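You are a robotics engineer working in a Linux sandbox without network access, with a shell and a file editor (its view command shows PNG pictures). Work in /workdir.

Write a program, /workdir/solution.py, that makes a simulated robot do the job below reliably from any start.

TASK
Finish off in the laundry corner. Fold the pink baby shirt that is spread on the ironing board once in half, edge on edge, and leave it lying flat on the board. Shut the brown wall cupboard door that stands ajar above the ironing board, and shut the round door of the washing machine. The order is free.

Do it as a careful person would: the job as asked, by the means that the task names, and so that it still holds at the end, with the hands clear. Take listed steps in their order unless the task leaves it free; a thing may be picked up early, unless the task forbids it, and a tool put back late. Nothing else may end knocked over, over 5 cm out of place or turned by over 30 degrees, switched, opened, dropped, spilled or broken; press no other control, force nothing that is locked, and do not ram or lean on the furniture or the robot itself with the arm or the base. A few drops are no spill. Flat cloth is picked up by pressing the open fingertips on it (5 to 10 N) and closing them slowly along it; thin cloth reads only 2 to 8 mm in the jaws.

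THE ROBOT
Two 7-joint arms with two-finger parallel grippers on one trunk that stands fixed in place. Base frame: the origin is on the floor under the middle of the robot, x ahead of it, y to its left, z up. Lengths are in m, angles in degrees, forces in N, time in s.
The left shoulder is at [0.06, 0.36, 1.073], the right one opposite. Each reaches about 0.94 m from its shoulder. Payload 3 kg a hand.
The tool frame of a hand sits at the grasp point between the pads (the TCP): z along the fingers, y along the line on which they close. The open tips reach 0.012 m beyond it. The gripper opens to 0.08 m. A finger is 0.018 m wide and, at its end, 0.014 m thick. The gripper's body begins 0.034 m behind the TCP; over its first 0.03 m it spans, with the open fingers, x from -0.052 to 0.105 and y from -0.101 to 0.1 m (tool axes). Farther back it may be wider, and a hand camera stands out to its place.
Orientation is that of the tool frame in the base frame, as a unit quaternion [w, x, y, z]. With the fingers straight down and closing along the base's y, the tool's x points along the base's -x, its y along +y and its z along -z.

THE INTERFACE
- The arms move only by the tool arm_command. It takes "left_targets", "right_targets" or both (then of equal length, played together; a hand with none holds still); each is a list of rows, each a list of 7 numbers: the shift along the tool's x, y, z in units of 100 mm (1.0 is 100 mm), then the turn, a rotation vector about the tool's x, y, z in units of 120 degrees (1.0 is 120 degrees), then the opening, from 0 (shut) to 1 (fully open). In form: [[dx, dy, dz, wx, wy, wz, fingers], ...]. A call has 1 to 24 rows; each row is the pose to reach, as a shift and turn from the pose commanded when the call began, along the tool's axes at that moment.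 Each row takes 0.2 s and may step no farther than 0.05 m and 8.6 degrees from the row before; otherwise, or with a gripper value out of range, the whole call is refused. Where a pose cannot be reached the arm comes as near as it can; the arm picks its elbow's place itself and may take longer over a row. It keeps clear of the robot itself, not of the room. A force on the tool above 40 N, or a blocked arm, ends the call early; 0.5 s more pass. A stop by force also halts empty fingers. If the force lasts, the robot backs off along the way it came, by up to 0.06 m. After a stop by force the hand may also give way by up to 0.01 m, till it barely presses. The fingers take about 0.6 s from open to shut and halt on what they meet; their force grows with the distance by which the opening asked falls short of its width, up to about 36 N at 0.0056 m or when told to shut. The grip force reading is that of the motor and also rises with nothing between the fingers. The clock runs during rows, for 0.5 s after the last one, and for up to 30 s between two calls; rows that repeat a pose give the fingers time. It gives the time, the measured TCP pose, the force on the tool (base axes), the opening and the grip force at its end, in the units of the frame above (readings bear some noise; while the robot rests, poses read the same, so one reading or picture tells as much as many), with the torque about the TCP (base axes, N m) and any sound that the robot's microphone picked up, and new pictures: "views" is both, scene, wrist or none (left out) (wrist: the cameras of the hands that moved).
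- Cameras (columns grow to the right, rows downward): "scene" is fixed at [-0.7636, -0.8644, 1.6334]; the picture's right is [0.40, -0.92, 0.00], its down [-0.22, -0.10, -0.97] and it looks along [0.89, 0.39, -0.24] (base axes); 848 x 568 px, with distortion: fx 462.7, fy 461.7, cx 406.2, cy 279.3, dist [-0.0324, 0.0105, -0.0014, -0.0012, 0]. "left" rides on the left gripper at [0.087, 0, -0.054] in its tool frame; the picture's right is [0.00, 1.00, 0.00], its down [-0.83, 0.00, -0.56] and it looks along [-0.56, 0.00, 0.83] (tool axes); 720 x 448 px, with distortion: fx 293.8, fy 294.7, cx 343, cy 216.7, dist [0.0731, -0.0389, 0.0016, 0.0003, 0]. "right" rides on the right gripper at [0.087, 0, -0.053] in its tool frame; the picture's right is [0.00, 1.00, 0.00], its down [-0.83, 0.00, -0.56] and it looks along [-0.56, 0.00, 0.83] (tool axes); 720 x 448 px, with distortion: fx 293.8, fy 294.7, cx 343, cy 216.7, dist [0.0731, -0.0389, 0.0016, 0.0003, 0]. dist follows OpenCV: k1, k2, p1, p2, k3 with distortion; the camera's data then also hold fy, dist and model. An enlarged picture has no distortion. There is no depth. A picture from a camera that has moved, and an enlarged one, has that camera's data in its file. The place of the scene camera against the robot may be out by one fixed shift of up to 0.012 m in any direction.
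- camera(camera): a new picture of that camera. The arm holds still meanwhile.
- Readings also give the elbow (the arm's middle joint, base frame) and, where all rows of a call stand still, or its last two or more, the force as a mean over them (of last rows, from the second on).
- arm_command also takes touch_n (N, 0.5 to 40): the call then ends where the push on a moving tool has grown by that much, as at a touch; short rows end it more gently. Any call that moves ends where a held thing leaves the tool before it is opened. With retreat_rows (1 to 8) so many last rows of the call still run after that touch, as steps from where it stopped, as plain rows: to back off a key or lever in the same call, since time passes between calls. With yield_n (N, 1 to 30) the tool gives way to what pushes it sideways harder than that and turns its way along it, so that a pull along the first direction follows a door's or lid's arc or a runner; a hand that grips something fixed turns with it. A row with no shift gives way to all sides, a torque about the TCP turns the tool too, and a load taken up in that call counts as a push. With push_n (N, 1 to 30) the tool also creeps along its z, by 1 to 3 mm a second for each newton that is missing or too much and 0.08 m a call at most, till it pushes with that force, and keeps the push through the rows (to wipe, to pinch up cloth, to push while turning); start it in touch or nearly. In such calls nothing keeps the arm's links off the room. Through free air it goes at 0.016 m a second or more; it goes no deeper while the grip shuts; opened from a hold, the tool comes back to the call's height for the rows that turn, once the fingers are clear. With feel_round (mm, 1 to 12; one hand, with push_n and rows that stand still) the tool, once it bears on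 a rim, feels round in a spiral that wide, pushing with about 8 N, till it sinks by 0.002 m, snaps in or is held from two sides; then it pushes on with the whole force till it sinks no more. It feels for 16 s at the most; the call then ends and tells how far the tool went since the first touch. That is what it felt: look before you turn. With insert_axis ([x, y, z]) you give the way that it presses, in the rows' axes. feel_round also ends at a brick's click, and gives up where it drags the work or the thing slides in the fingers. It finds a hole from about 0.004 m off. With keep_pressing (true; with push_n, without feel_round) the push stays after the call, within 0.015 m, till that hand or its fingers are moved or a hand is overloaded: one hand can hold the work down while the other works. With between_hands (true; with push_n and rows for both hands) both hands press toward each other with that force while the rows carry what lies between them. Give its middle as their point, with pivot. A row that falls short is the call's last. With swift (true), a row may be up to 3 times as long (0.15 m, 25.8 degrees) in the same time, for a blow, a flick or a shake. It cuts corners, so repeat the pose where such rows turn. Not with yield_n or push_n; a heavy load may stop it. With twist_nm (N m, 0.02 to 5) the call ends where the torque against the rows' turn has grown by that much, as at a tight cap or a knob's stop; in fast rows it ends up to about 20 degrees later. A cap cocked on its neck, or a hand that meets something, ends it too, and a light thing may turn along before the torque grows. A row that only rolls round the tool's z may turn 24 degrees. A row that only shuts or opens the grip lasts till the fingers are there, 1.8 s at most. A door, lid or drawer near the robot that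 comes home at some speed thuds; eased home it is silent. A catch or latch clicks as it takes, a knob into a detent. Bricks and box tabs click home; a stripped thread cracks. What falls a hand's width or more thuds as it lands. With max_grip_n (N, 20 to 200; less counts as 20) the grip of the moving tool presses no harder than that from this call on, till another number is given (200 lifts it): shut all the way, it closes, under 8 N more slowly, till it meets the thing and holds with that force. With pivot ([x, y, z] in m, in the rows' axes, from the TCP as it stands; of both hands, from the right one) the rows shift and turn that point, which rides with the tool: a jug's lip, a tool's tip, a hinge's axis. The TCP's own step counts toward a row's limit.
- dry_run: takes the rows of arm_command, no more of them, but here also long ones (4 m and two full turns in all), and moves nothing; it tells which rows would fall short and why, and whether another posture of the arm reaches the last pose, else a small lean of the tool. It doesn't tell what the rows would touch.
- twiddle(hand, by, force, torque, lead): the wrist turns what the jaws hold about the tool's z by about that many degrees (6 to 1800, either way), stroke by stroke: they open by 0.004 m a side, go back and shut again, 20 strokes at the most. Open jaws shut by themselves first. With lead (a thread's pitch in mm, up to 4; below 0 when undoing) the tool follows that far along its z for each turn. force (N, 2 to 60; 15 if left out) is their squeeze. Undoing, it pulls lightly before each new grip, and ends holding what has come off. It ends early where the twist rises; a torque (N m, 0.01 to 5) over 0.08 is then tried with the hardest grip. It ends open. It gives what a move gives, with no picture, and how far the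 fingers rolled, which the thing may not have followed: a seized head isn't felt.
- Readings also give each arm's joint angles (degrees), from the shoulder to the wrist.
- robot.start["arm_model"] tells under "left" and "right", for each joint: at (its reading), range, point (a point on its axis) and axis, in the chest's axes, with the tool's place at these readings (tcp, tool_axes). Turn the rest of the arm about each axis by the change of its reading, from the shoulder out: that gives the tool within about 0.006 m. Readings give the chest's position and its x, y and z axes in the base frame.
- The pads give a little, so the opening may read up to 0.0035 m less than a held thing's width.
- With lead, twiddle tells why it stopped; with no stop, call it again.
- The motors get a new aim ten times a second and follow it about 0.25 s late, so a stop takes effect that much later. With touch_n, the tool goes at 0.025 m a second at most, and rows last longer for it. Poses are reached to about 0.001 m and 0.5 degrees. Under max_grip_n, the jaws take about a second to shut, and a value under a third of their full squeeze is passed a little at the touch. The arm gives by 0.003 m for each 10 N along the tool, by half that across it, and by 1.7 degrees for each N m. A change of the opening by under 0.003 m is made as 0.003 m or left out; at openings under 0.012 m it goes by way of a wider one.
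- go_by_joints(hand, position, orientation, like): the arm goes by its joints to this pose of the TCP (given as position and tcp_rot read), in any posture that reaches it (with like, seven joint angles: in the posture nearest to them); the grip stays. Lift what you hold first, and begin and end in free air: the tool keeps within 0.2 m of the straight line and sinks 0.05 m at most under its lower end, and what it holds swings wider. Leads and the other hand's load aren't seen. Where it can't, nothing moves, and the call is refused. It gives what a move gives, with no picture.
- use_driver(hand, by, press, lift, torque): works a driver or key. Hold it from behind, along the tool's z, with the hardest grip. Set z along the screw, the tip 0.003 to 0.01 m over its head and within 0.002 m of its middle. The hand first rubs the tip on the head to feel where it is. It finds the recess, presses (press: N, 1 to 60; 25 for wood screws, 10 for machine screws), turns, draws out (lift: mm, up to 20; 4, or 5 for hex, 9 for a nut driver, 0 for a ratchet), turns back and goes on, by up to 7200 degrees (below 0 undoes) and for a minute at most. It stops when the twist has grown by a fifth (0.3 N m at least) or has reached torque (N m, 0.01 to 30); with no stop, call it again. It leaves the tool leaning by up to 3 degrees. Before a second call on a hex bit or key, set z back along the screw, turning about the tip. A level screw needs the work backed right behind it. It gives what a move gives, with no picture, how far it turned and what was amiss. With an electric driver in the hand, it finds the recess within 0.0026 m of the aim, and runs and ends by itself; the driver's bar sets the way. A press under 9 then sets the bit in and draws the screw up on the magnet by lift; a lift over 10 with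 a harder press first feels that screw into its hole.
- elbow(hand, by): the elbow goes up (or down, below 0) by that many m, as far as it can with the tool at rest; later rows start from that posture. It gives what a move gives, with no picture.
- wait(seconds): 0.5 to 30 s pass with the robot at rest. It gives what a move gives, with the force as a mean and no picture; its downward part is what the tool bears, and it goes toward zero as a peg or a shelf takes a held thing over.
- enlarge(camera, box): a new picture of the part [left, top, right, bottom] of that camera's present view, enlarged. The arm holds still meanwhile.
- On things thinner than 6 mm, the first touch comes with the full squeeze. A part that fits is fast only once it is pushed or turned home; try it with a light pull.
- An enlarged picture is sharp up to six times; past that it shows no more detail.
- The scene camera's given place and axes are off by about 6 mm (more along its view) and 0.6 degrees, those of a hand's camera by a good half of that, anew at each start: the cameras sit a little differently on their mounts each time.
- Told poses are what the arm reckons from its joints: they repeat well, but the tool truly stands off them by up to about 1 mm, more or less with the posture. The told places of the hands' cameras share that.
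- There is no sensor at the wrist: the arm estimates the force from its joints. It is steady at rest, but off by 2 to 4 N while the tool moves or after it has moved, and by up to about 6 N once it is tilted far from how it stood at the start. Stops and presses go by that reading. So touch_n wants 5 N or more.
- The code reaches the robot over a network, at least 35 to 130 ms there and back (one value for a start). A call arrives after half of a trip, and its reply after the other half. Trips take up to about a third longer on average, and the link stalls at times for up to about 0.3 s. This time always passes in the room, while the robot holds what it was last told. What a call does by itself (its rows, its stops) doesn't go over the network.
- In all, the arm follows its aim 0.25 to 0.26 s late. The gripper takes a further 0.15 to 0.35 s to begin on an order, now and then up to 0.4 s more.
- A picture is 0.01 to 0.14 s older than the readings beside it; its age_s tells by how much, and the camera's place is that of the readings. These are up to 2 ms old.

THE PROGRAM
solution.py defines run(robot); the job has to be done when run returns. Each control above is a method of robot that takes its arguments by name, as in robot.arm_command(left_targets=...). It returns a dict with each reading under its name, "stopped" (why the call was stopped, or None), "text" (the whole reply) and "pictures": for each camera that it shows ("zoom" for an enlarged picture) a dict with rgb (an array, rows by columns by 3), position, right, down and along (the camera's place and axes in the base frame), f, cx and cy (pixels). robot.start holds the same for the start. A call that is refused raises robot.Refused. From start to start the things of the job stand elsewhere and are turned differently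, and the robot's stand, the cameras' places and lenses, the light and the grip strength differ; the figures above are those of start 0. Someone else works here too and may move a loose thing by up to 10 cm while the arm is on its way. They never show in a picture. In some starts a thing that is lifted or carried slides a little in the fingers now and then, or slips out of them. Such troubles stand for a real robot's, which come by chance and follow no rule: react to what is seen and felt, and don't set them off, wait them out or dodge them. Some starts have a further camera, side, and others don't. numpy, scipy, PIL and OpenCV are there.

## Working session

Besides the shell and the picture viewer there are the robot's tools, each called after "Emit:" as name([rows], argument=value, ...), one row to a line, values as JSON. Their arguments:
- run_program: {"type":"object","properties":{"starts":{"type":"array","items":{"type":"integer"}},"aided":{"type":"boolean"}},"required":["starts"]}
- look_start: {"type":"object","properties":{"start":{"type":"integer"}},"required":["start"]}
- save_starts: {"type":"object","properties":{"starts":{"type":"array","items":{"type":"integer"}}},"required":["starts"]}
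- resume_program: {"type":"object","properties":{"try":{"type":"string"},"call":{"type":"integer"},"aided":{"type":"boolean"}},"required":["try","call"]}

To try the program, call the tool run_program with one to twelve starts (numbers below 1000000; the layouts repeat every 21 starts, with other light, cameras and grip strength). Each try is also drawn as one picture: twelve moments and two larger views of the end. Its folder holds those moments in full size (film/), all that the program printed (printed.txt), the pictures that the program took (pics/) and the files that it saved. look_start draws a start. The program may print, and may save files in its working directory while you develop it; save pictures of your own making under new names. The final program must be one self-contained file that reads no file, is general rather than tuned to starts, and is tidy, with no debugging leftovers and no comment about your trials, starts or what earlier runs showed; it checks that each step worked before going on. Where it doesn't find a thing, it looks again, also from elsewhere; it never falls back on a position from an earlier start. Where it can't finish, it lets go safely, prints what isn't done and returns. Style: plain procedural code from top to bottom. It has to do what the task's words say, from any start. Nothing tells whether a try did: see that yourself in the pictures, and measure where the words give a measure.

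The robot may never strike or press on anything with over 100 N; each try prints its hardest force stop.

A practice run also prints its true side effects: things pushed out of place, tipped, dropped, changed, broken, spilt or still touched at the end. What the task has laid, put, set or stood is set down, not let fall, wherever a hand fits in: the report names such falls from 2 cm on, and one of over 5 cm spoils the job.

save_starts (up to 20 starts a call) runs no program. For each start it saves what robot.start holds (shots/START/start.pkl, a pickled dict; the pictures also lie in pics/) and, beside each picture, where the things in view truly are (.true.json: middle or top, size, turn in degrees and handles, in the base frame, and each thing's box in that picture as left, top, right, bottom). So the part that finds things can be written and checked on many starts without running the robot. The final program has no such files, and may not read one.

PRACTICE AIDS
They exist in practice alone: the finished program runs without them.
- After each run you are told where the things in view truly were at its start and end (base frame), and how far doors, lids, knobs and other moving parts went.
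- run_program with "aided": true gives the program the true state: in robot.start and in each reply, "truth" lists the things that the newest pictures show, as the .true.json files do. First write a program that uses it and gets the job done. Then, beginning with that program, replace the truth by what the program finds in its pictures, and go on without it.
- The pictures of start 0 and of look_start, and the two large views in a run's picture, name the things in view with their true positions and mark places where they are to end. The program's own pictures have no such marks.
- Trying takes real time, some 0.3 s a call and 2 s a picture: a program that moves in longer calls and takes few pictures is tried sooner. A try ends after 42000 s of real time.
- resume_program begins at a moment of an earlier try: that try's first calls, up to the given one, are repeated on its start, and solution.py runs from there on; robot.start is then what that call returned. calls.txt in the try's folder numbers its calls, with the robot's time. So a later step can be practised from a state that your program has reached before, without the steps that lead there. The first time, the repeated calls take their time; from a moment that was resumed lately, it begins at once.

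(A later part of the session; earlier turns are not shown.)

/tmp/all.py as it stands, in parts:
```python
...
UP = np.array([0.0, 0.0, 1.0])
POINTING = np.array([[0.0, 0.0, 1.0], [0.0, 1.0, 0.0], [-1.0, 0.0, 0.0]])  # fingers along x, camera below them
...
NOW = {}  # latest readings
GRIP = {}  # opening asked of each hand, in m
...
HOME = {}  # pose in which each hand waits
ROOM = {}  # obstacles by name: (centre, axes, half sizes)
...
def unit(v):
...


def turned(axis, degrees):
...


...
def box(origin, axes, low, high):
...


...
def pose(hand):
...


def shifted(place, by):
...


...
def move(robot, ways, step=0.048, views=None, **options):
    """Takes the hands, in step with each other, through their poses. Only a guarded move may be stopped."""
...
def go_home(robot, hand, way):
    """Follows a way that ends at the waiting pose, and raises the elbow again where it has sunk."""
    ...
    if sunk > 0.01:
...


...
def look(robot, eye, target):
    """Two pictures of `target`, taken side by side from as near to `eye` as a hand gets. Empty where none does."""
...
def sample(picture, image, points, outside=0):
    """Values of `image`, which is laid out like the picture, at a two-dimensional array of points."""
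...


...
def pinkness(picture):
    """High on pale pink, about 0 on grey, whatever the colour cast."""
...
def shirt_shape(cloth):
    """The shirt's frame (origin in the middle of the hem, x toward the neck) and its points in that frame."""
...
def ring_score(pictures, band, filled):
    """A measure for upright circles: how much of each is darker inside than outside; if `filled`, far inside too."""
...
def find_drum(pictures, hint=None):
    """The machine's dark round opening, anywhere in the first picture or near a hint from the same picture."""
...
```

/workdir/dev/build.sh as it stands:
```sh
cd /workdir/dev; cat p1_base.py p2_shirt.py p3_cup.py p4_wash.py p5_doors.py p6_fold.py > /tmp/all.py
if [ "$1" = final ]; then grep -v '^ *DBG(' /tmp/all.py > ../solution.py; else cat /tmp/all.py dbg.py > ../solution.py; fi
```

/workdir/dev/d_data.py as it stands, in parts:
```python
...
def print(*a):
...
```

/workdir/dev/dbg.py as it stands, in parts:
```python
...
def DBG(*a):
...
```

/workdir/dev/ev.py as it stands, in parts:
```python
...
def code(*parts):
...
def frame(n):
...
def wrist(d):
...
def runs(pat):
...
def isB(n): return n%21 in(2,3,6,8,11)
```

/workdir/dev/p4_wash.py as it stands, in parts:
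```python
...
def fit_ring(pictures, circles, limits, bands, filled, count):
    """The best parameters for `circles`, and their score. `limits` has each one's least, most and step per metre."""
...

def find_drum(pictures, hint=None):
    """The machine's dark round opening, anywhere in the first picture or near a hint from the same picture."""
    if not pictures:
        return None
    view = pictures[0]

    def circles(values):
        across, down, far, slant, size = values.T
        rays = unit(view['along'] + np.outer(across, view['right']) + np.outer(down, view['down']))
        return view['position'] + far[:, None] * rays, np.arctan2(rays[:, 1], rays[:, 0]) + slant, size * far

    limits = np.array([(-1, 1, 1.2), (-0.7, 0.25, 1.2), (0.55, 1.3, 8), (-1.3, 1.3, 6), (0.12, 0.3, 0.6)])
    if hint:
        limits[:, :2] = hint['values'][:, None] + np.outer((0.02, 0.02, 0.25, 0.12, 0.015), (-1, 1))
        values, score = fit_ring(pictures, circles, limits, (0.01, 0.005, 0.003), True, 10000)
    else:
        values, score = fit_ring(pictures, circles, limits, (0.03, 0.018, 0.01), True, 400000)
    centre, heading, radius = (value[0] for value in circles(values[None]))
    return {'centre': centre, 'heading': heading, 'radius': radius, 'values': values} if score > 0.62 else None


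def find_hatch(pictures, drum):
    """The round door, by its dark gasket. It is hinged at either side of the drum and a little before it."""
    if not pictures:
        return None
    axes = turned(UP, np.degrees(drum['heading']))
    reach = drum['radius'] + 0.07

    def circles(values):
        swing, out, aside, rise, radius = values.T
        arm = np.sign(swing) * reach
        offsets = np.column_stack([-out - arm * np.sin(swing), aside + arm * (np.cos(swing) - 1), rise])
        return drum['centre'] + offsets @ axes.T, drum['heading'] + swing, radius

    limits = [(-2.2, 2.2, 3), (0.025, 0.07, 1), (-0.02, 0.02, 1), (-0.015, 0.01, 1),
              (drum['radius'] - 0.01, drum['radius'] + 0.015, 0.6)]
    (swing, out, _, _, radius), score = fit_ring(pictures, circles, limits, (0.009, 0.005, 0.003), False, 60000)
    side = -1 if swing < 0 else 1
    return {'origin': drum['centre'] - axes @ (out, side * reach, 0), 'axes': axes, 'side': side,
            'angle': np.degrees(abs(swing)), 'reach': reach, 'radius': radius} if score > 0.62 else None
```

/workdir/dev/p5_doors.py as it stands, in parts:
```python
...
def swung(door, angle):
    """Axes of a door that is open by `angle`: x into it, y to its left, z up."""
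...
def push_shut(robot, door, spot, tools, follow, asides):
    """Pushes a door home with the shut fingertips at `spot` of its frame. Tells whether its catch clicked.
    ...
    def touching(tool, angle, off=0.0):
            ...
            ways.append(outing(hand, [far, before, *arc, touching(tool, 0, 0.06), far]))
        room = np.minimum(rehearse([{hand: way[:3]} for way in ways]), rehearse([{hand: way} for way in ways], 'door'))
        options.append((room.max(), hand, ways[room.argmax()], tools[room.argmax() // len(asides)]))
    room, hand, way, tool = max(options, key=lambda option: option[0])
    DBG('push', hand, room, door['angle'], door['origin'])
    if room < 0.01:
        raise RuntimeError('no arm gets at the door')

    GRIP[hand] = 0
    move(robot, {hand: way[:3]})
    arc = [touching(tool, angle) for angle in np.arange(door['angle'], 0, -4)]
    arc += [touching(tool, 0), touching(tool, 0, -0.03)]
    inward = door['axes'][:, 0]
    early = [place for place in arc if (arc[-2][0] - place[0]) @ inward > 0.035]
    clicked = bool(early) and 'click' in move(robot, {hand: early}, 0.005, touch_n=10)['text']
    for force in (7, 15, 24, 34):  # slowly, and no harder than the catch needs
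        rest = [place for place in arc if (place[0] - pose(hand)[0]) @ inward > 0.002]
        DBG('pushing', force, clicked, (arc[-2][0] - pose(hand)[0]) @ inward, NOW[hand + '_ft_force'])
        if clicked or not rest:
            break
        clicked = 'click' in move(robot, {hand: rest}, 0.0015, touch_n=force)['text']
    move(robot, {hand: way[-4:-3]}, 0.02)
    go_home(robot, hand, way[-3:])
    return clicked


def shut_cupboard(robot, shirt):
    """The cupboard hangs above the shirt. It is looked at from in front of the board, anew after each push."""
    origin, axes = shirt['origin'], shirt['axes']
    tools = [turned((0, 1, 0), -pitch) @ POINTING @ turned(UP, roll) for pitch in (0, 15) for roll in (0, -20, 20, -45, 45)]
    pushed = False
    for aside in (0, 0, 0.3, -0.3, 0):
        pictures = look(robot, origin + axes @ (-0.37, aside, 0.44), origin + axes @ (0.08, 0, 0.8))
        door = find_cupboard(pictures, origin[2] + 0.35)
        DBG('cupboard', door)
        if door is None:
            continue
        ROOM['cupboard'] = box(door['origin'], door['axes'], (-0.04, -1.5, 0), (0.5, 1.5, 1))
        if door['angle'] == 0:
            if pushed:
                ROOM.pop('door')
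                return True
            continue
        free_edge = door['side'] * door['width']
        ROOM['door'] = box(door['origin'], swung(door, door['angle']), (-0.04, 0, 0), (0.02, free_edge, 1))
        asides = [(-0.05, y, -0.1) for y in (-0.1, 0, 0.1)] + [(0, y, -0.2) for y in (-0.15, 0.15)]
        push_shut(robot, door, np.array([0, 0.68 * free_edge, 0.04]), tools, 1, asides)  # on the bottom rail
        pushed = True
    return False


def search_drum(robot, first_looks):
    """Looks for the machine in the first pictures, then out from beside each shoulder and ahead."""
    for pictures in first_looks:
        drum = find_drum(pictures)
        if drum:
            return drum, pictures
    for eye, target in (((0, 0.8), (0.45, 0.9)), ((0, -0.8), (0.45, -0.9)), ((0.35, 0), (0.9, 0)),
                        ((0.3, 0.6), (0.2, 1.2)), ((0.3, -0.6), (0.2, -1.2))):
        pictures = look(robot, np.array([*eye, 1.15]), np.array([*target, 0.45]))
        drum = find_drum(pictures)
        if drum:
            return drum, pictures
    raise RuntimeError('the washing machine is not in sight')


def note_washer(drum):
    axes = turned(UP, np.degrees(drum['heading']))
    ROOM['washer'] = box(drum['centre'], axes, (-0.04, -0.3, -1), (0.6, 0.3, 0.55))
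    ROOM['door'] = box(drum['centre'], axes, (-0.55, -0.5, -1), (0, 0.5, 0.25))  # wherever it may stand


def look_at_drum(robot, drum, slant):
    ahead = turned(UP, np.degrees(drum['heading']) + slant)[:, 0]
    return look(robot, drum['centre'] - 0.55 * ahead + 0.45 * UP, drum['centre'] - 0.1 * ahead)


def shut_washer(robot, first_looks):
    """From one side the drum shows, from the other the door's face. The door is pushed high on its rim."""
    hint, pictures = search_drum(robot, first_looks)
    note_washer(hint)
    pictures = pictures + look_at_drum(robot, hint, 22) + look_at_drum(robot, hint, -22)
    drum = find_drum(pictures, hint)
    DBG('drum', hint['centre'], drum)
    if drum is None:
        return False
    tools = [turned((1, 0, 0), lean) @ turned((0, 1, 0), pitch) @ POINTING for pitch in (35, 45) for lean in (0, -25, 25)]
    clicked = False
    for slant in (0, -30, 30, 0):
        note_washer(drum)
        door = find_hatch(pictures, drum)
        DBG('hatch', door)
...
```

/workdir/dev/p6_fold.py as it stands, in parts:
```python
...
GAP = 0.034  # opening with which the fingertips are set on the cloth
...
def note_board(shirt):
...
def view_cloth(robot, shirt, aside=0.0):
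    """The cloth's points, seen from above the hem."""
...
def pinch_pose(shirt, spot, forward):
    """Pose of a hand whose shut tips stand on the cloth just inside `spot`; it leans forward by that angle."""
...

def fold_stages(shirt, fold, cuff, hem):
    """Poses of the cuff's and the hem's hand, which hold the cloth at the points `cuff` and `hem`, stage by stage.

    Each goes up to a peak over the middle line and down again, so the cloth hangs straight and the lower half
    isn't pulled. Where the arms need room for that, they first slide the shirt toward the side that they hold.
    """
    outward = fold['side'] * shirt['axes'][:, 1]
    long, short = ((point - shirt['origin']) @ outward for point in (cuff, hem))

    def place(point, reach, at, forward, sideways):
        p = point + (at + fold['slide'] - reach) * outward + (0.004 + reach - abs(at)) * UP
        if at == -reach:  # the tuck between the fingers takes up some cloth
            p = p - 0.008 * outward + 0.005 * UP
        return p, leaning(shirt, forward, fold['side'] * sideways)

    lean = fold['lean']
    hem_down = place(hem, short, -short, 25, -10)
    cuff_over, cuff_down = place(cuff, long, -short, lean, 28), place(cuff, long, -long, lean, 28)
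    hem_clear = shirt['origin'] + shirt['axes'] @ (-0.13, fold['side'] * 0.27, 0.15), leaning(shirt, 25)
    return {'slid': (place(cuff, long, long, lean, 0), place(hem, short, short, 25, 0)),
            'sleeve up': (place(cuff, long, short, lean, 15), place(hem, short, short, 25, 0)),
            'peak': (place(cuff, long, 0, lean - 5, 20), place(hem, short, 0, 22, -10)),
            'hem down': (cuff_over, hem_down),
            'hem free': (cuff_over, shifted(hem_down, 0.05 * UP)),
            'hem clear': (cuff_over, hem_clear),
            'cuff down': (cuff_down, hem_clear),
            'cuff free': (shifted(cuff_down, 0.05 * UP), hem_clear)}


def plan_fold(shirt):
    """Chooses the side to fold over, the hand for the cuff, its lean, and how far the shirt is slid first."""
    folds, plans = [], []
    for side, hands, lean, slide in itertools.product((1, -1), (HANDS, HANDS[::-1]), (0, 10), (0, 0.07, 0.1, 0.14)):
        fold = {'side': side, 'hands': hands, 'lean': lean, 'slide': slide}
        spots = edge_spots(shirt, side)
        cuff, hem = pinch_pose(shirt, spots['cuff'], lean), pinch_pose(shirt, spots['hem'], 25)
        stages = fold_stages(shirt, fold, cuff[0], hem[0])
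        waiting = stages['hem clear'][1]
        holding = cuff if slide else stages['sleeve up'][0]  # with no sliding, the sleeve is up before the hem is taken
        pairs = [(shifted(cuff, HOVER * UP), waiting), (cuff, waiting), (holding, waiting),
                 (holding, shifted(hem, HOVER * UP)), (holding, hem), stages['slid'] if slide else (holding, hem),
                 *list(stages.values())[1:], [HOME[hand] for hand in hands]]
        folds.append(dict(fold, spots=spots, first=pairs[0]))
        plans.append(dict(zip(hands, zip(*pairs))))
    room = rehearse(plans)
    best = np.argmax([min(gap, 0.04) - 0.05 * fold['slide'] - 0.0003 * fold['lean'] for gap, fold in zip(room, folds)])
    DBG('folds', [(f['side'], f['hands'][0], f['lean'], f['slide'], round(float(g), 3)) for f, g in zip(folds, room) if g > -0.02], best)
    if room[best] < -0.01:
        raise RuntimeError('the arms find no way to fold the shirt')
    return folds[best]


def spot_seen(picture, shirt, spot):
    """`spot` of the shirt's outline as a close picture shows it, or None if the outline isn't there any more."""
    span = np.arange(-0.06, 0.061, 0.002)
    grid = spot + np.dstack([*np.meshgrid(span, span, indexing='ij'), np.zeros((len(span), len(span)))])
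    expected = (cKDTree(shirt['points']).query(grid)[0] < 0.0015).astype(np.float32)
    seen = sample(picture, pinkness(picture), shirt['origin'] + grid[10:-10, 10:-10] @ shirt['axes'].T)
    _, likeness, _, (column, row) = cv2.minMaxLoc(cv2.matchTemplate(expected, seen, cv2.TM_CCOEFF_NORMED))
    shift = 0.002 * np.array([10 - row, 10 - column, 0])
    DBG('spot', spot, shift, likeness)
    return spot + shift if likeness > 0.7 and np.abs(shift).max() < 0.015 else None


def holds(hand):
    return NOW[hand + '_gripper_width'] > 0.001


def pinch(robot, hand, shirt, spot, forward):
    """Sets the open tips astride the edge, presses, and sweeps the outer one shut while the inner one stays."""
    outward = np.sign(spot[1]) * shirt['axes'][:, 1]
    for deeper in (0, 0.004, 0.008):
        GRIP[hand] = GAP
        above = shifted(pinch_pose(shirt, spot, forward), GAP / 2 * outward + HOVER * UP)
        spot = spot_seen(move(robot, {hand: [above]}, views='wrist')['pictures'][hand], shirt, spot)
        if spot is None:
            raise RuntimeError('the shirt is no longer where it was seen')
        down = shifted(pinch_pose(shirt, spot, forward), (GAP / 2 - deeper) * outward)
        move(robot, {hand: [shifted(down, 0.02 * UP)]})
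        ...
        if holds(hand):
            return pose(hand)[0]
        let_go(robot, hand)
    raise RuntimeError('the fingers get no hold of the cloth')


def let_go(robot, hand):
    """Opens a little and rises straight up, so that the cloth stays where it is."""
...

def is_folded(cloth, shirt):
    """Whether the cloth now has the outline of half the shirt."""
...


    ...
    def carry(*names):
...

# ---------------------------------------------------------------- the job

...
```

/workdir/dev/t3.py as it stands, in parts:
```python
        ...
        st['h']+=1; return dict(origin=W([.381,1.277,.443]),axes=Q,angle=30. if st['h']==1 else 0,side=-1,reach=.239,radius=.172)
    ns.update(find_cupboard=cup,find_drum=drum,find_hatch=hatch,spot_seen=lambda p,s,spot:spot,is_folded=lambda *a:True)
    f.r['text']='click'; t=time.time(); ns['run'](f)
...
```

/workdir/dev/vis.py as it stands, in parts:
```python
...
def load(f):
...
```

View /workdir/view/a.png

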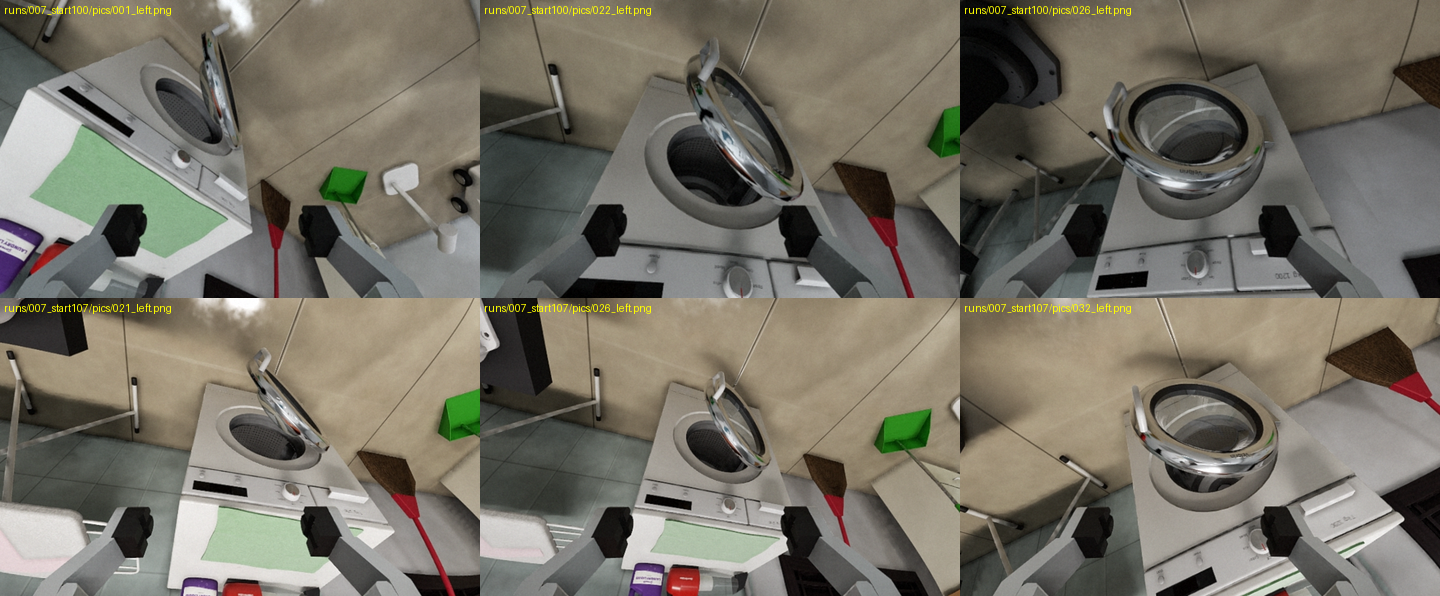

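```bash
cd /workdir/dev; cat > c9.py <<'EOF'
from ev import *
ns=code('p1_base','p2_shirt','p4_wash'); globals().update({k:v for k,v in ns.items() if not k.startswith('__')})
for n,d in runs('007_*'):
    B,M,W=frame(n); fs=wrist(d); P=[load(f) for f in fs]
    near=[p for p in P if B(p['position'])[1]>.7 and p['position'][2]<1.2 and B(p['position'])[0]<.05]
    pics=([P[2],P[0]] if not isB(n) else [])+near[:6]
    c=W([.427,1.038,.443]); h=np.arctan2(M[0,1],M[0,0])
    for band in (.01,.005,.003):
        print(n,band,[round(float(ring_score([p],band,True)(c[None],np.array([h]),np.array([.169]))[0]*2**.5),2) for p in pics])
    hint=find_drum(pics[:2]); print('  hint',B(hint['centre']).round(3),round(np.degrees(hint['heading']-h),1),round(hint['radius'],3),hint['values'].round(3))
    old=ns['fit_ring']
    def spy(*a):
        r=old(*a); print('   score',round(r[1],2),r[0].round(3)); return r
    ns['fit_ring']=spy
    for q in (pics[:2],pics[:6]):
        dr=find_drum(q,hint)
        if dr: print('  fine',B(dr['centre']).round(3),round(np.degrees(dr['heading']-h),1),round(dr['radius'],3))
    ns['fit_ring']=old
EOF
python3 c9.py
```

```text
100 0.01 [0.63, 0.53, 0.09, 0.11, 0.09, 0.08]
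100 0.005 [0.3, 0.22, 0.07, 0.0, 0.03, 0.0]
100 0.003 [0.09, 0.05, 0.0, 0.0, 0.0, 0.0]
  hint [0.438 1.04  0.431] -0.6 0.172 [-0.178 -0.17   0.847 -0.394  0.203]
   score 0.55 [-0.181 -0.171  0.843 -0.387  0.203]
   score 0.55 [-0.182 -0.172  0.844 -0.386  0.203]
101 0.01 [0.72, 0.73, 0.2, 0.06, 0.18, 0.14]
101 0.005 [0.62, 0.62, 0.23, 0.03, 0.12, 0.07]
101 0.003 [0.51, 0.51, 0.16, 0.0, 0.02, 0.01]
  hint [0.42  1.038 0.456] 0.8 0.167 [-0.169 -0.174  0.818 -0.386  0.204]
   score 0.55 [-0.17  -0.175  0.83  -0.388  0.201]
   score 0.56 [-0.169 -0.175  0.833 -0.388  0.201]
102 0.01 [0.7, 0.7, 0.08, 0.09, 0.22, 0.13]
102 0.005 [0.61, 0.59, 0.1, 0.07, 0.14, 0.06]
102 0.003 [0.45, 0.45, 0.08, 0.04, 0.1, 0.02]
  hint [0.429 1.044 0.439] 0.0 0.174 [-0.169 -0.171  0.837 -0.405  0.208]
   score 0.57 [-0.172 -0.173  0.833 -0.395  0.205]
   score 0.59 [-0.171 -0.173  0.831 -0.398  0.205]
103 0.01 [0.66, 0.69, 0.08, 0.0, 0.16, 0.14]
103 0.005 [0.54, 0.57, 0.06, 0.0, 0.1, 0.03]
103 0.003 [0.43, 0.45, 0.02, 0.0, 0.0, 0.0]
  hint [0.424 1.041 0.44 ] 0.1 0.172 [-0.166 -0.177  0.833 -0.402  0.206]
   score 0.52 [-0.17  -0.178  0.823 -0.396  0.204]
   score 0.52 [-0.17  -0.178  0.832 -0.394  0.204]
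107 0.01 [0.7, 0.74, 0.3, 0.3, 0.03, 0.09]
107 0.005 [0.41, 0.5, 0.17, 0.22, 0.0, 0.0]
107 0.003 [0.2, 0.3, 0.0, 0.05, 0.0, 0.0]
  hint [0.339 0.982 0.595] -2.7 0.134 [ 0.206 -0.041  0.684 -0.623  0.196]
   score 0.62 [ 0.194 -0.045  0.87  -0.573  0.195]
  fine [0.431 1.031 0.44 ] -0.8 0.17
   score 0.71 [ 0.195 -0.044  0.867 -0.577  0.195]
  fine [0.43  1.03  0.443] -1.0 0.169
108 0.01 [0.7, 0.73, 0.3, 0.3, 0.13, 0.0]
108 0.005 [0.59, 0.63, 0.29, 0.29, 0.0, 0.0]
108 0.003 [0.41, 0.47, 0.21, 0.21, 0.0, 0.0]
  hint [0.384 1.007 0.525] -3.8 0.15 [ 0.204 -0.042  0.768 -0.634  0.196]
   score 0.61 [ 0.202 -0.046  0.872 -0.577  0.196]
   score 0.7 [ 0.201 -0.047  0.859 -0.573  0.197]
  fine [0.427 1.033 0.449] -0.4 0.169
```

```bash
cd /workdir/dev; cat > endview.py <<'EOF'
# ortho view (B frame) of the last wrist picture of each run
from ev import *
ns=code('p1_base'); out=[]
for n,d in runs(sys.argv[1]):
    B,M,W=frame(n); p=load(wrist(d)[int(sys.argv[2]) if len(sys.argv)>2 else -1])
    xs=np.arange(.87,.48,-.001); ys=np.arange(.53,.12,-.001); X,Y=np.meshgrid(xs,ys,indexing='ij')
    G=np.dstack([X,Y,0*X+.884])@M+W([0,0,0])
    im=ns['sample'](p,p['rgb'],G).astype(np.float32); im=np.clip((im-im.mean())*1.8+140,0,255).astype(np.uint8)
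    cv2.putText(im,str(n),(5,20),0,.7,(255,255,0),2); out.append(im)
while len(out)%3: out.append(out[0]*0)
cv2.imwrite('/workdir/view/a.png',np.vstack([np.hstack(out[i:i+3]) for i in range(0,len(out),3)])[...,::-1])
EOF
python3 endview.py '007_*'
```

```text
(no output)
```

View /workdir/view/a.png

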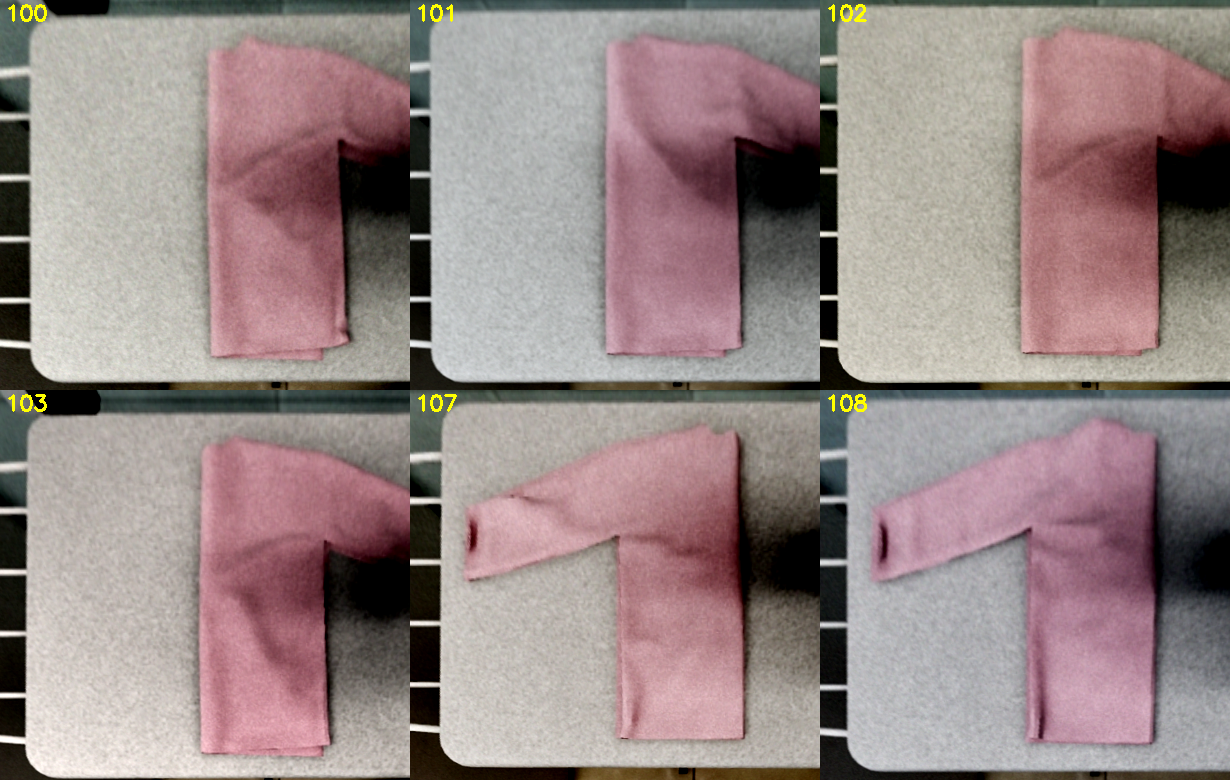

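```bash
cd /workdir/dev; python3 - <<'EOF'
p='p4_wash.py'; s=open(p).read()
a=s.index('def find_drum'); b=s.index('def find_hatch')
s=s[:a]+'''def find_drum(pictures):
    """The machine's dark round opening: searched for all over the first picture, then fitted finely."""
    if not pictures:
        return None
    view = pictures[0]

    def circles(values):
        across, down, far, slant, size = values.T
        rays = unit(view['along'] + np.outer(across, view['right']) + np.outer(down, view['down']))
        return view['position'] + far[:, None] * rays, np.arctan2(rays[:, 1], rays[:, 0]) + slant, size * far

    limits = np.array([(-1, 1, 1.2), (-0.7, 0.25, 1.2), (0.55, 1.3, 8), (-1.3, 1.3, 6), (0.12, 0.3, 0.6)])
    values, score = fit_ring(pictures, circles, limits, (0.03, 0.018, 0.01), True, 400000)
    DBG('drum score', score)
    if score < 0.62:
        return None
    limits[:, :2] = values[:, None] + np.outer((0.02, 0.02, 0.25, 0.12, 0.015), (-1, 1))
    values, _ = fit_ring(pictures, circles, limits, (0.01, 0.005, 0.003), True, 10000)
    return dict(zip(('centre', 'heading', 'radius'), (value[0] for value in circles(values[None]))))


'''+s[b:]
open(p,'w').write(s)
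EOF
cat > c10.py <<'EOF'
from ev import *
ns=code('p1_base','p2_shirt','p4_wash'); globals().update({k:v for k,v in ns.items() if not k.startswith('__')})
sc=[]; ns['DBG']=lambda *a: sc.append(round(float(a[-1]),2))
for n,d in runs(sys.argv[1]):
    B,M,W=frame(n); fs=wrist(d); P=[load(f) for f in fs]; sc.clear()
    near=[p for p in P if B(p['position'])[1]>.7 and p['position'][2]<1.2 and B(p['position'])[0]<.1]
    pics=([P[2],P[0]] if not isB(n) else near[:2]); h=np.arctan2(M[0,1],M[0,0])
    dr=find_drum(pics)
    if not dr: print(n,'none',sc); continue
    s=f"{n} {sc} err {(1000*(B(dr['centre'])-(.427,1.038,.443))).round().astype(int)} {np.degrees(dr['heading']-h):.1f} r {dr['radius']:.3f} |"
    for i in range(2*isB(n),len(near)-1,2):
        do=find_hatch(near[i:i+2]+pics,dr); s+=f" y{B(near[i]['position'])[1]:.2f}:"
        if do:
            rim=do['radius']+.021; spot=np.array([-.006,do['side']*(do['reach']+.6*rim),.8*rim]); q=B(do['origin']+do['axes']@turned(UP,do['side']*do['angle'])@spot)
            tr=np.array([.381,1.277,.443])+turned(UP,-30)@np.array([-.006,-(.239+.6*.193),.8*.193])
            s+=f"{do['side']*do['angle']:.1f}{(1000*(q-tr)).round().astype(int) if do['angle']>6 else ''}"
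        else: s+='None'
    print(s)
EOF
python3 c10.py '00[67]_*'
```

```text
21 [0.74] err [  4   7 -11] 0.2 r 0.172 | y0.90:None y0.92:-29.7[  5   5 -11] y1.23:-29.8[  5   5 -11]
23 [0.79] err [-10  -5  21] -0.1 r 0.164 | y0.97:-28.8[ 1 -8 20] y0.77:None
24 [0.74] err [-11  -8   9] -0.5 r 0.168 | y0.97:-29.0[-15  -7   7] y0.77:None
27 [0.73] err [-1 -4  9] -0.0 r 0.167 | y0.96:-29.1[ 7 -6  7] y0.77:None
29 [0.79] err [-9 -1 14] -0.3 r 0.166 | y0.97:-29.2[ 0 -2 13] y0.77:None
31 [0.75] err [-3  5  1] 0.1 r 0.168 | y0.90:None y0.92:-29.7[ 2  5 -1] y1.23:None
32 [0.75] err [-9 -4 14] 0.3 r 0.166 | y0.97:-28.9[-4 -7 10] y0.77:None
34 [0.73] err [ 4  0 -6] 0.4 r 0.171 | y0.90:None y0.92:-29.9[ 3 -1 -6] y1.23:None
36 [0.75] err [-16  -5  26] -0.4 r 0.164 | y0.90:None y0.92:-28.3[-11  -8  23] y1.23:None
40 [0.75] err [-11   0   7] 0.5 r 0.168 | y0.90:None y0.92:-29.8[ 1 -3  8] y1.23:-30.0[-13   0   4]
49 [0.74] err [ 0 -7 21] 0.3 r 0.165 | y0.90:None y0.92:-30.9[-10  -3  16] y1.23:-30.8[-17  -2  14]
58 [0.74] err [10  0 -3] 0.1 r 0.171 | y0.90:None y0.92:-29.7[-1  0 -4] y1.23:-30.4[-1  2 -3]
100 [0.73] err [10 -2 -8] -0.5 r 0.172 | y0.90:None y0.94:-30.3[ 2  2 -8]
101 [0.74] err [-2  1  1] 0.5 r 0.167 | y0.90:None y0.93:-30.0[ 3 -1  0]
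102 [0.73] err [ 1  3 -1] 0.2 r 0.171 | y0.90:None y0.94:-30.1[1 2 0]
103 [0.71] err [-5 -2  6] -0.1 r 0.168 | y0.90:None y0.94:-29.8[ 1 -3  8]
107 [0.79] err [ 4 -7 -3] -0.8 r 0.170 | y0.77:None y1.01:-29.2[ 4 -7 -2] y1.08:0.5
108 [0.79] err [ 6 -1 -4] -0.6 r 0.171 | y0.80:None y1.01:-29.2[ 1 -1 -5] y1.01:0.4
```

```bash
cd /workdir/dev; sed -i 's/find_hatch(near\[i:i+2\]+pics,dr)/find_hatch(near[i:i+2],dr)/' c10.py; python3 - <<'EOF'
p='p4_wash.py'; s=open(p).read()
s=s.replace("    side = -1 if swing < 0 else 1\n","    DBG('hatch score', score)\n    side = -1 if swing < 0 else 1\n")
open(p,'w').write(s)
p='c10.py'; s=open(p).read()
s=s.replace("    print(s)","    print(s,sc[1:])")
open(p,'w').write(s)
EOF
python3 c10.py '00[67]_*' | sed 's/.*|//'
```

```text
 y0.90:None y0.92:-29.7[  5   5 -11] y1.23:-29.8[  5   5 -11] [0.58, 0.87, 0.64]
 y0.97:-28.7[ 1 -8 20] y0.77:None [0.89, 0.39]
 y0.97:-29.0[-7 -9  9] y0.77:None [0.89, 0.31]
 y0.96:-29.0[ 9 -6  7] y0.77:None [0.89, 0.36]
 y0.97:-29.2[ 2 -3 14] y0.77:None [0.86, 0.38]
 y0.90:None y0.92:-29.8[ 2  5 -1] y1.23:None [0.53, 0.75, 0.61]
 y0.97:-28.9[ 0 -8 11] y0.77:None [0.87, 0.39]
 y0.90:None y0.92:-29.9[ 4 -2 -6] y1.23:None [0.52, 0.73, 0.61]
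 y0.90:None y0.92:-28.2[-11  -8  24] y1.23:None [0.54, 0.65, 0.61]
 y0.90:None y0.92:-29.7[ 1 -3  8] y1.23:-30.3[-12   1   4] [0.55, 0.84, 0.62]
 y0.90:None y0.92:-31.3[-14  -2  16] y1.23:-30.5[-15  -4  15] [0.53, 0.67, 0.63]
 y0.90:None y0.92:-29.8[-1  1 -4] y1.23:-30.6[ 0  2 -2] [0.57, 0.75, 0.65]
 y0.90:None y0.94:-30.4[ 3  2 -7] [0.38, 0.84]
 y0.90:None y0.93:-30.2[ 3 -1  1] [0.32, 0.8]
 y0.90:None y0.94:-30.2[1 2 0] [0.41, 0.88]
 y0.90:None y0.94:-29.8[ 1 -3  7] [0.4, 0.82]
 y0.77:None y1.01:-29.0[-1 -6 -4] y1.08:0.6 [0.58, 0.91, 0.7]
 y0.80:None y1.01:-29.1[ 4 -2 -4] y1.01:0.3 [0.59, 0.79, 0.88]
```

```bash
cd /workdir/dev; python3 - <<'EOF'
p='p5_doors.py'; s=open(p).read()
a=s.index("    GRIP[hand] = 0\n"); b=s.index("def shut_cupboard")
s=s[:a]+'''    GRIP[hand] = 0
    move(robot, {hand: way[:3]})
    inward = door['axes'][:, 0]
    arc = [touching(tool, angle) for angle in np.arange(door['angle'], 0, -4)]
    arc += [touching(tool, 0), touching(tool, 0, -0.03)]
    early = [place for place in arc if (arc[-2][0] - place[0]) @ inward > 0.035]
    heard = move(robot, {hand: early}, 0.005, touch_n=10)['text'] if early else ''
    rest = [place for place in arc[:-1] if (place[0] - pose(hand)[0]) @ inward > 0.002] + arc[-1:]
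    heard += move(robot, {hand: rest}, 0.0015, touch_n=7)['text']
    for _ in range(20):  # a stiff catch is pressed in short steps, so it gets no more force than it needs
        DBG('pushing', 'click' in heard, (arc[-2][0] - pose(hand)[0]) @ inward, -inward @ NOW[hand + '_ft_force'])
        if 'click' in heard or -inward @ NOW[hand + '_ft_force'] > 34 or (arc[-1][0] - pose(hand)[0]) @ inward < 0.002:
            break
        heard += move(robot, {hand: [shifted(pose(hand), 0.002 * inward)]})['text']
    move(robot, {hand: way[-4:-3]}, 0.02)
    go_home(robot, hand, way[-3:])
    return 'click' in heard


'''+s[b:]
a=s.index("def search_drum")
s=s[:a]+'''def search_drum(robot, first_looks):
    """The drum, from the first pictures or else from looks out beside each shoulder and ahead."""
    lookouts = (((0, 0.8), (0.45, 0.9)), ((0, -0.8), (0.45, -0.9)), ((0.35, 0), (0.9, 0)),
                ((0.3, 0.6), (0.2, 1.2)), ((0.3, -0.6), (0.2, -1.2)))
    later_looks = (look(robot, np.array([*eye, 1.15]), np.array([*target, 0.45])) for eye, target in lookouts)
    for pictures in itertools.chain(first_looks, later_looks):
        drum = find_drum(pictures)
        if drum:
            return drum
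    raise RuntimeError('the washing machine is not in sight')


def shut_washer(robot, first_looks):
    """The door is looked at from before the drum, pushed high on its rim, and looked at again."""
    drum = search_drum(robot, first_looks)
    DBG('drum', drum)
    axes = turned(UP, np.degrees(drum['heading']))
    ROOM['washer'] = box(drum['centre'], axes, (-0.04, -0.3, -1), (0.6, 0.3, 0.55))
    anywhere = box(drum['centre'], axes, (-0.55, -0.5, -1), (0, 0.5, 0.25))
    tools = [turned((1, 0, 0), lean) @ turned((0, 1, 0), pitch) @ POINTING
             for pitch in (35, 45) for lean in (0, -25, 25)]
    asides = [(0, 0, 0.25)] + [(-0.05, y, 0.25) for y in (-0.1, 0, 0.1)]
    pictures, clicked = [], False
    for slant in (0, 0, 12, -12, 0, 24, -24):
        ROOM['door'] = anywhere
        ahead = axes @ turned(UP, slant)[:, 0]
        pictures += look(robot, drum['centre'] - 0.55 * ahead + 0.45 * UP, drum['centre'] - 0.1 * ahead)
        door = find_hatch(pictures, drum)
        DBG('hatch', door)
        if door is None:
            continue
        free_edge = 2 * door['side'] * door['reach']
        ROOM['door'] = box(door['origin'], swung(door, door['angle']), (-0.02, 0, -0.23), (0.06, free_edge, 0.23))
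        if clicked and door['angle'] < 6:
            return True
        rim = door['radius'] + 0.021
        spot = np.array([-0.006, door['side'] * (door['reach'] + 0.6 * rim), 0.8 * rim])
        pictures, clicked = [], push_shut(robot, door, spot, tools, 0.3, asides)
    return False
'''
open(p,'w').write(s)

p='p6_fold.py'; s=open(p).read()
s=s.replace('''    def place(point, reach, at, forward, sideways):
        p = point + (at + fold['slide'] - reach) * outward + (0.004 + reach - abs(at)) * UP
        if at == -reach:  # the tuck between the fingers takes up some cloth
            p = p - 0.008 * outward + 0.005 * UP
''','''    def place(point, reach, at, forward, sideways):
        p = point + (at + fold['slide'] - reach) * outward + (0.004 + reach - abs(at)) * UP
        if at == -reach:  # the tuck between the fingers takes up some cloth
            p = p - 0.006 * outward + 0.005 * UP
''')
a=s.index("def spot_seen"); b=s.index("def holds")
s=s[:a]+'''def outline_shift(picture, shirt, spot):
    """How far the shirt's outline round `spot` is off in a close picture. None if it isn't there any more."""
    span = np.arange(-0.06, 0.061, 0.002)
    grid = spot + np.dstack([*np.meshgrid(span, span, indexing='ij'), np.zeros((len(span), len(span)))])
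    expected = (cKDTree(shirt['points']).query(grid)[0] < 0.0015).astype(np.float32)
    seen = sample(picture, pinkness(picture), shirt['origin'] + grid[10:-10, 10:-10] @ shirt['axes'].T)
    _, likeness, _, (column, row) = cv2.minMaxLoc(cv2.matchTemplate(expected, seen, cv2.TM_CCOEFF_NORMED))
    shift = 0.002 * np.array([10 - row, 10 - column, 0])
    DBG('spot', spot, shift, likeness)
    return shirt['axes'] @ shift if likeness > 0.7 and np.abs(shift).max() < 0.017 else None


'''+s[b:]
s=s.replace('''        spot = spot_seen(move(robot, {hand: [above]}, views='wrist')['pictures'][hand], shirt, spot)
        if spot is None:
            raise RuntimeError('the shirt is no longer where it was seen')
''','''        shift = outline_shift(move(robot, {hand: [above]}, views='wrist')['pictures'][hand], shirt, spot)
        if shift is None:
            raise RuntimeError('the shirt is no longer where it was seen')
        shirt['origin'] = shirt['origin'] + shift
''')
open(p,'w').write(s)
EOF
grep -n "def fold_shirt" -A48 p6_fold.py | head -5
```

```text
147:def fold_shirt(robot, shirt):
148-    """Lays one side of the shirt on the other, one hand at the cuff and one at the hem's corner."""
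149-    for aside in (0, 0.1, -0.1):
150-        cloth = view_cloth(robot, shirt, aside)
151-        seen = None if cloth is None else shirt_shape(cloth)
```

```bash
cd /workdir/dev; python3 - <<'EOF'
p='p6_fold.py'; s=open(p).read()
a=s.index("def is_folded"); b=s.index("# ---------------------------------------------------------------- the job")
s=s[:a]+'''def carry(robot, hands, places):
    """Takes hands that hold cloth to their places. Tells whether they all still hold it."""
    ways = {hand: [place] for hand, place in zip(hands, places)}
    try:
        move(robot, ways, 0.02)
    except RuntimeError as trouble:
        DBG('carry stopped', trouble)
        if all(map(holds, hands)):
            raise
        move(robot, ways, 0.02)
    DBG('carried', [NOW[hand + '_gripper_width'] for hand in hands])
    return all(map(holds, hands))


def is_folded(cloth, shirt):
    """Whether the cloth now has the area, the length and the width of half the shirt."""
    folded, spread = (np.ptp(np.percentile(points[:, :2], (0.5, 99.5), axis=0), axis=0)
                      for points in ((cloth - shirt['origin']) @ shirt['axes'], shirt['points']))
    DBG('result', len(cloth) / len(shirt['points']), folded, spread)
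    return 0.44 < len(cloth) / len(shirt['points']) < 0.6 and np.abs(folded - spread * (1, 0.5)).max() < 0.03


def fold_shirt(robot, shirt):
    """Lays one side of the shirt on the other, one hand at the cuff and one at the hem's corner."""
    for aside in (0, 0.1, -0.1):
        cloth = view_cloth(robot, shirt, aside)
        seen = None if cloth is None else shirt_shape(cloth)
        DBG('shirt', seen and (seen['origin'], seen['asymmetry'], len(cloth)))
        if seen and seen['asymmetry'] < 0.002:
            break
    else:
        raise RuntimeError('no spread shirt is in sight')
    shirt.update(seen)
    note_board(shirt)
    fold = plan_fold(shirt)
    cuff_hand, hem_hand = hands = fold['hands']
    waiting = fold['first'][1]

    GRIP[cuff_hand] = GRIP[hem_hand] = GAP
    move(robot, {hand: [place] for hand, place in zip(hands, fold['first'])})
    cuff = pinch(robot, cuff_hand, shirt, fold['spots']['cuff'], fold['lean'])
    stages = fold_stages(shirt, fold, cuff, pinch_pose(shirt, fold['spots']['hem'], 25))
    try:
        if not fold['slide'] and not carry(robot, [cuff_hand], stages['sleeve up']):
            raise RuntimeError('the cuff slipped out of the fingers')
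        stages = fold_stages(shirt, fold, cuff, pinch(robot, hem_hand, shirt, fold['spots']['hem'], 25))
    except RuntimeError:
        move(robot, {hem_hand: [shifted(pose(hem_hand), 0.02 * UP), waiting]})
        carry(robot, [cuff_hand], [shifted(cuff, 0.005 * UP)])
        raise
    if fold['slide']:
        move(robot, {hand: [shifted(pose(hand), 0.006 * UP)] for hand in hands})
    rising = ('slid', 'sleeve up', 'peak') if fold['slide'] else ('peak',)
    held = all(carry(robot, hands, stages[name]) for name in rising)

    # Cloth that has slipped out of one hand is laid back by the other, to begin again.
    hem_down, cuff_down = ('hem down', 'cuff down') if held else ('sleeve up', 'slid')
    carry(robot, hands, stages[hem_down])
    let_go(robot, hem_hand)
    move(robot, {hem_hand: [waiting]})
    carry(robot, [cuff_hand], stages[cuff_down])
    let_go(robot, cuff_hand)
    move(robot, {hand: [HOME[hand]] for hand in hands})
    if not held:
        raise RuntimeError('the cloth slipped out of the fingers')
    views = (view_cloth(robot, shirt, aside) for aside in (0, -0.1 * fold['side']))
    return any(cloth is not None and is_folded(cloth, shirt) for cloth in views)


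'''+s[b:]
s=s.replace("            return pose(hand)[0]\n","            return pose(hand)\n")
s=s.replace("which hold the cloth at the points `cuff` and `hem`, stage by stage.","which took the cloth in the poses `cuff` and `hem`, stage by stage.")
s=s.replace("    long, short = ((point - shirt['origin']) @ outward for point in (cuff, hem))\n\n    def place(point, reach, at, forward, sideways):\n        p = point + (",
"    long, short = ((grip[0] - shirt['origin']) @ outward for grip in (cuff, hem))\n\n    def place(grip, reach, at, forward, sideways):\n        p = grip[0] + (")
s=s.replace("fold_stages(shirt, fold, cuff[0], hem[0])","fold_stages(shirt, fold, cuff, hem)")
open(p,'w').write(s)
p='t3.py'; s=open(p).read()
s=s.replace("spot_seen=lambda p,s,spot:spot","outline_shift=lambda p,s,spot:np.zeros(3)")
open(p,'w').write(s)
EOF
sh build.sh; cd /tmp/w; python3 /workdir/dev/t3.py 0 2 | cut -c1-300; cat log.txt | cut -c1-150 | tail -22
```

```text
   eye [0.21 0.38 1.4 ]
   eye [0.21 0.38 1.4 ]
   eyes [[0.09, 0.9, 1.19]]
== 0 sim 138.9 cpu 9.1 arm gap 0.008 (124.0, 5, 7, (np.int64(15), np.int64(5)))
    [11] push right 0.034 25 [ 0.578 -0.336  1.512]
    [54] push left 0.0585 30 [0.96  0.421 0.443]
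    [94] folds [(1, 'right', 0, 0.1, -0.015), (1, 'right', 0, 0.14, 0.009), (1, 'right', 10, 0.1, -0.014), (1, 'right', 10, 0.14, 0.01)] 11
   eye [0.25 0.17 1.4 ]
   eye [0.25 0.17 1.4 ]
   eyes [[0.01, 0.77, 1.15]]
== 2 sim 157.4 cpu 11.5 arm gap 0.054 (123.2, 4, 11, (np.int64(12), np.int64(23)))
    [10] push left 0.034 25 [0.646 0.471 1.512]
    [65] push left 0.03269 30 [0.381 1.277 0.443]
    [116] folds [(-1, 'left', 0, 0, 0.043), (-1, 'left', 10, 0, 0.044)] 16
[10] cupboard {origin=[0.646 0.471 1.512] angle=25 side=-1 width=0.39}
[10] push left 0.034 25 [0.646 0.471 1.512]
[31] pushing True -0.03 0
[45] cupboard {origin=[0.646 0.471 1.512] angle=0 side=-1 width=0.39}
[53] drum {centre=[0.427 1.038 0.443] heading=0 radius=0.169}
[65] hatch {origin=[0.381 1.277 0.443] angle=30 side=-1 reach=0.239 radius=0.172}
[65] push left 0.03269 30 [0.381 1.277 0.443]
[91] pushing True -0.03 0
[110] hatch {origin=[0.381 1.277 0.443] angle=0 side=-1 reach=0.239 radius=0.172}
[116] shirt ([0.522 0.204 0.88 ] 0.0001137 26617)
[116] folds [(-1, 'left', 0, 0, 0.043), (-1, 'left', 10, 0, 0.044)] 16
[126] pinch left [ 0.722 -0.061  0.894] 0.003 0
[129] carried [0.003]
[137] pinch right [0.542 0.092 0.894] 0.003 0
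[139] carried [0.003, 0.003]
[141] carried [0.003, 0.003]
[148] carried [0.003]
```

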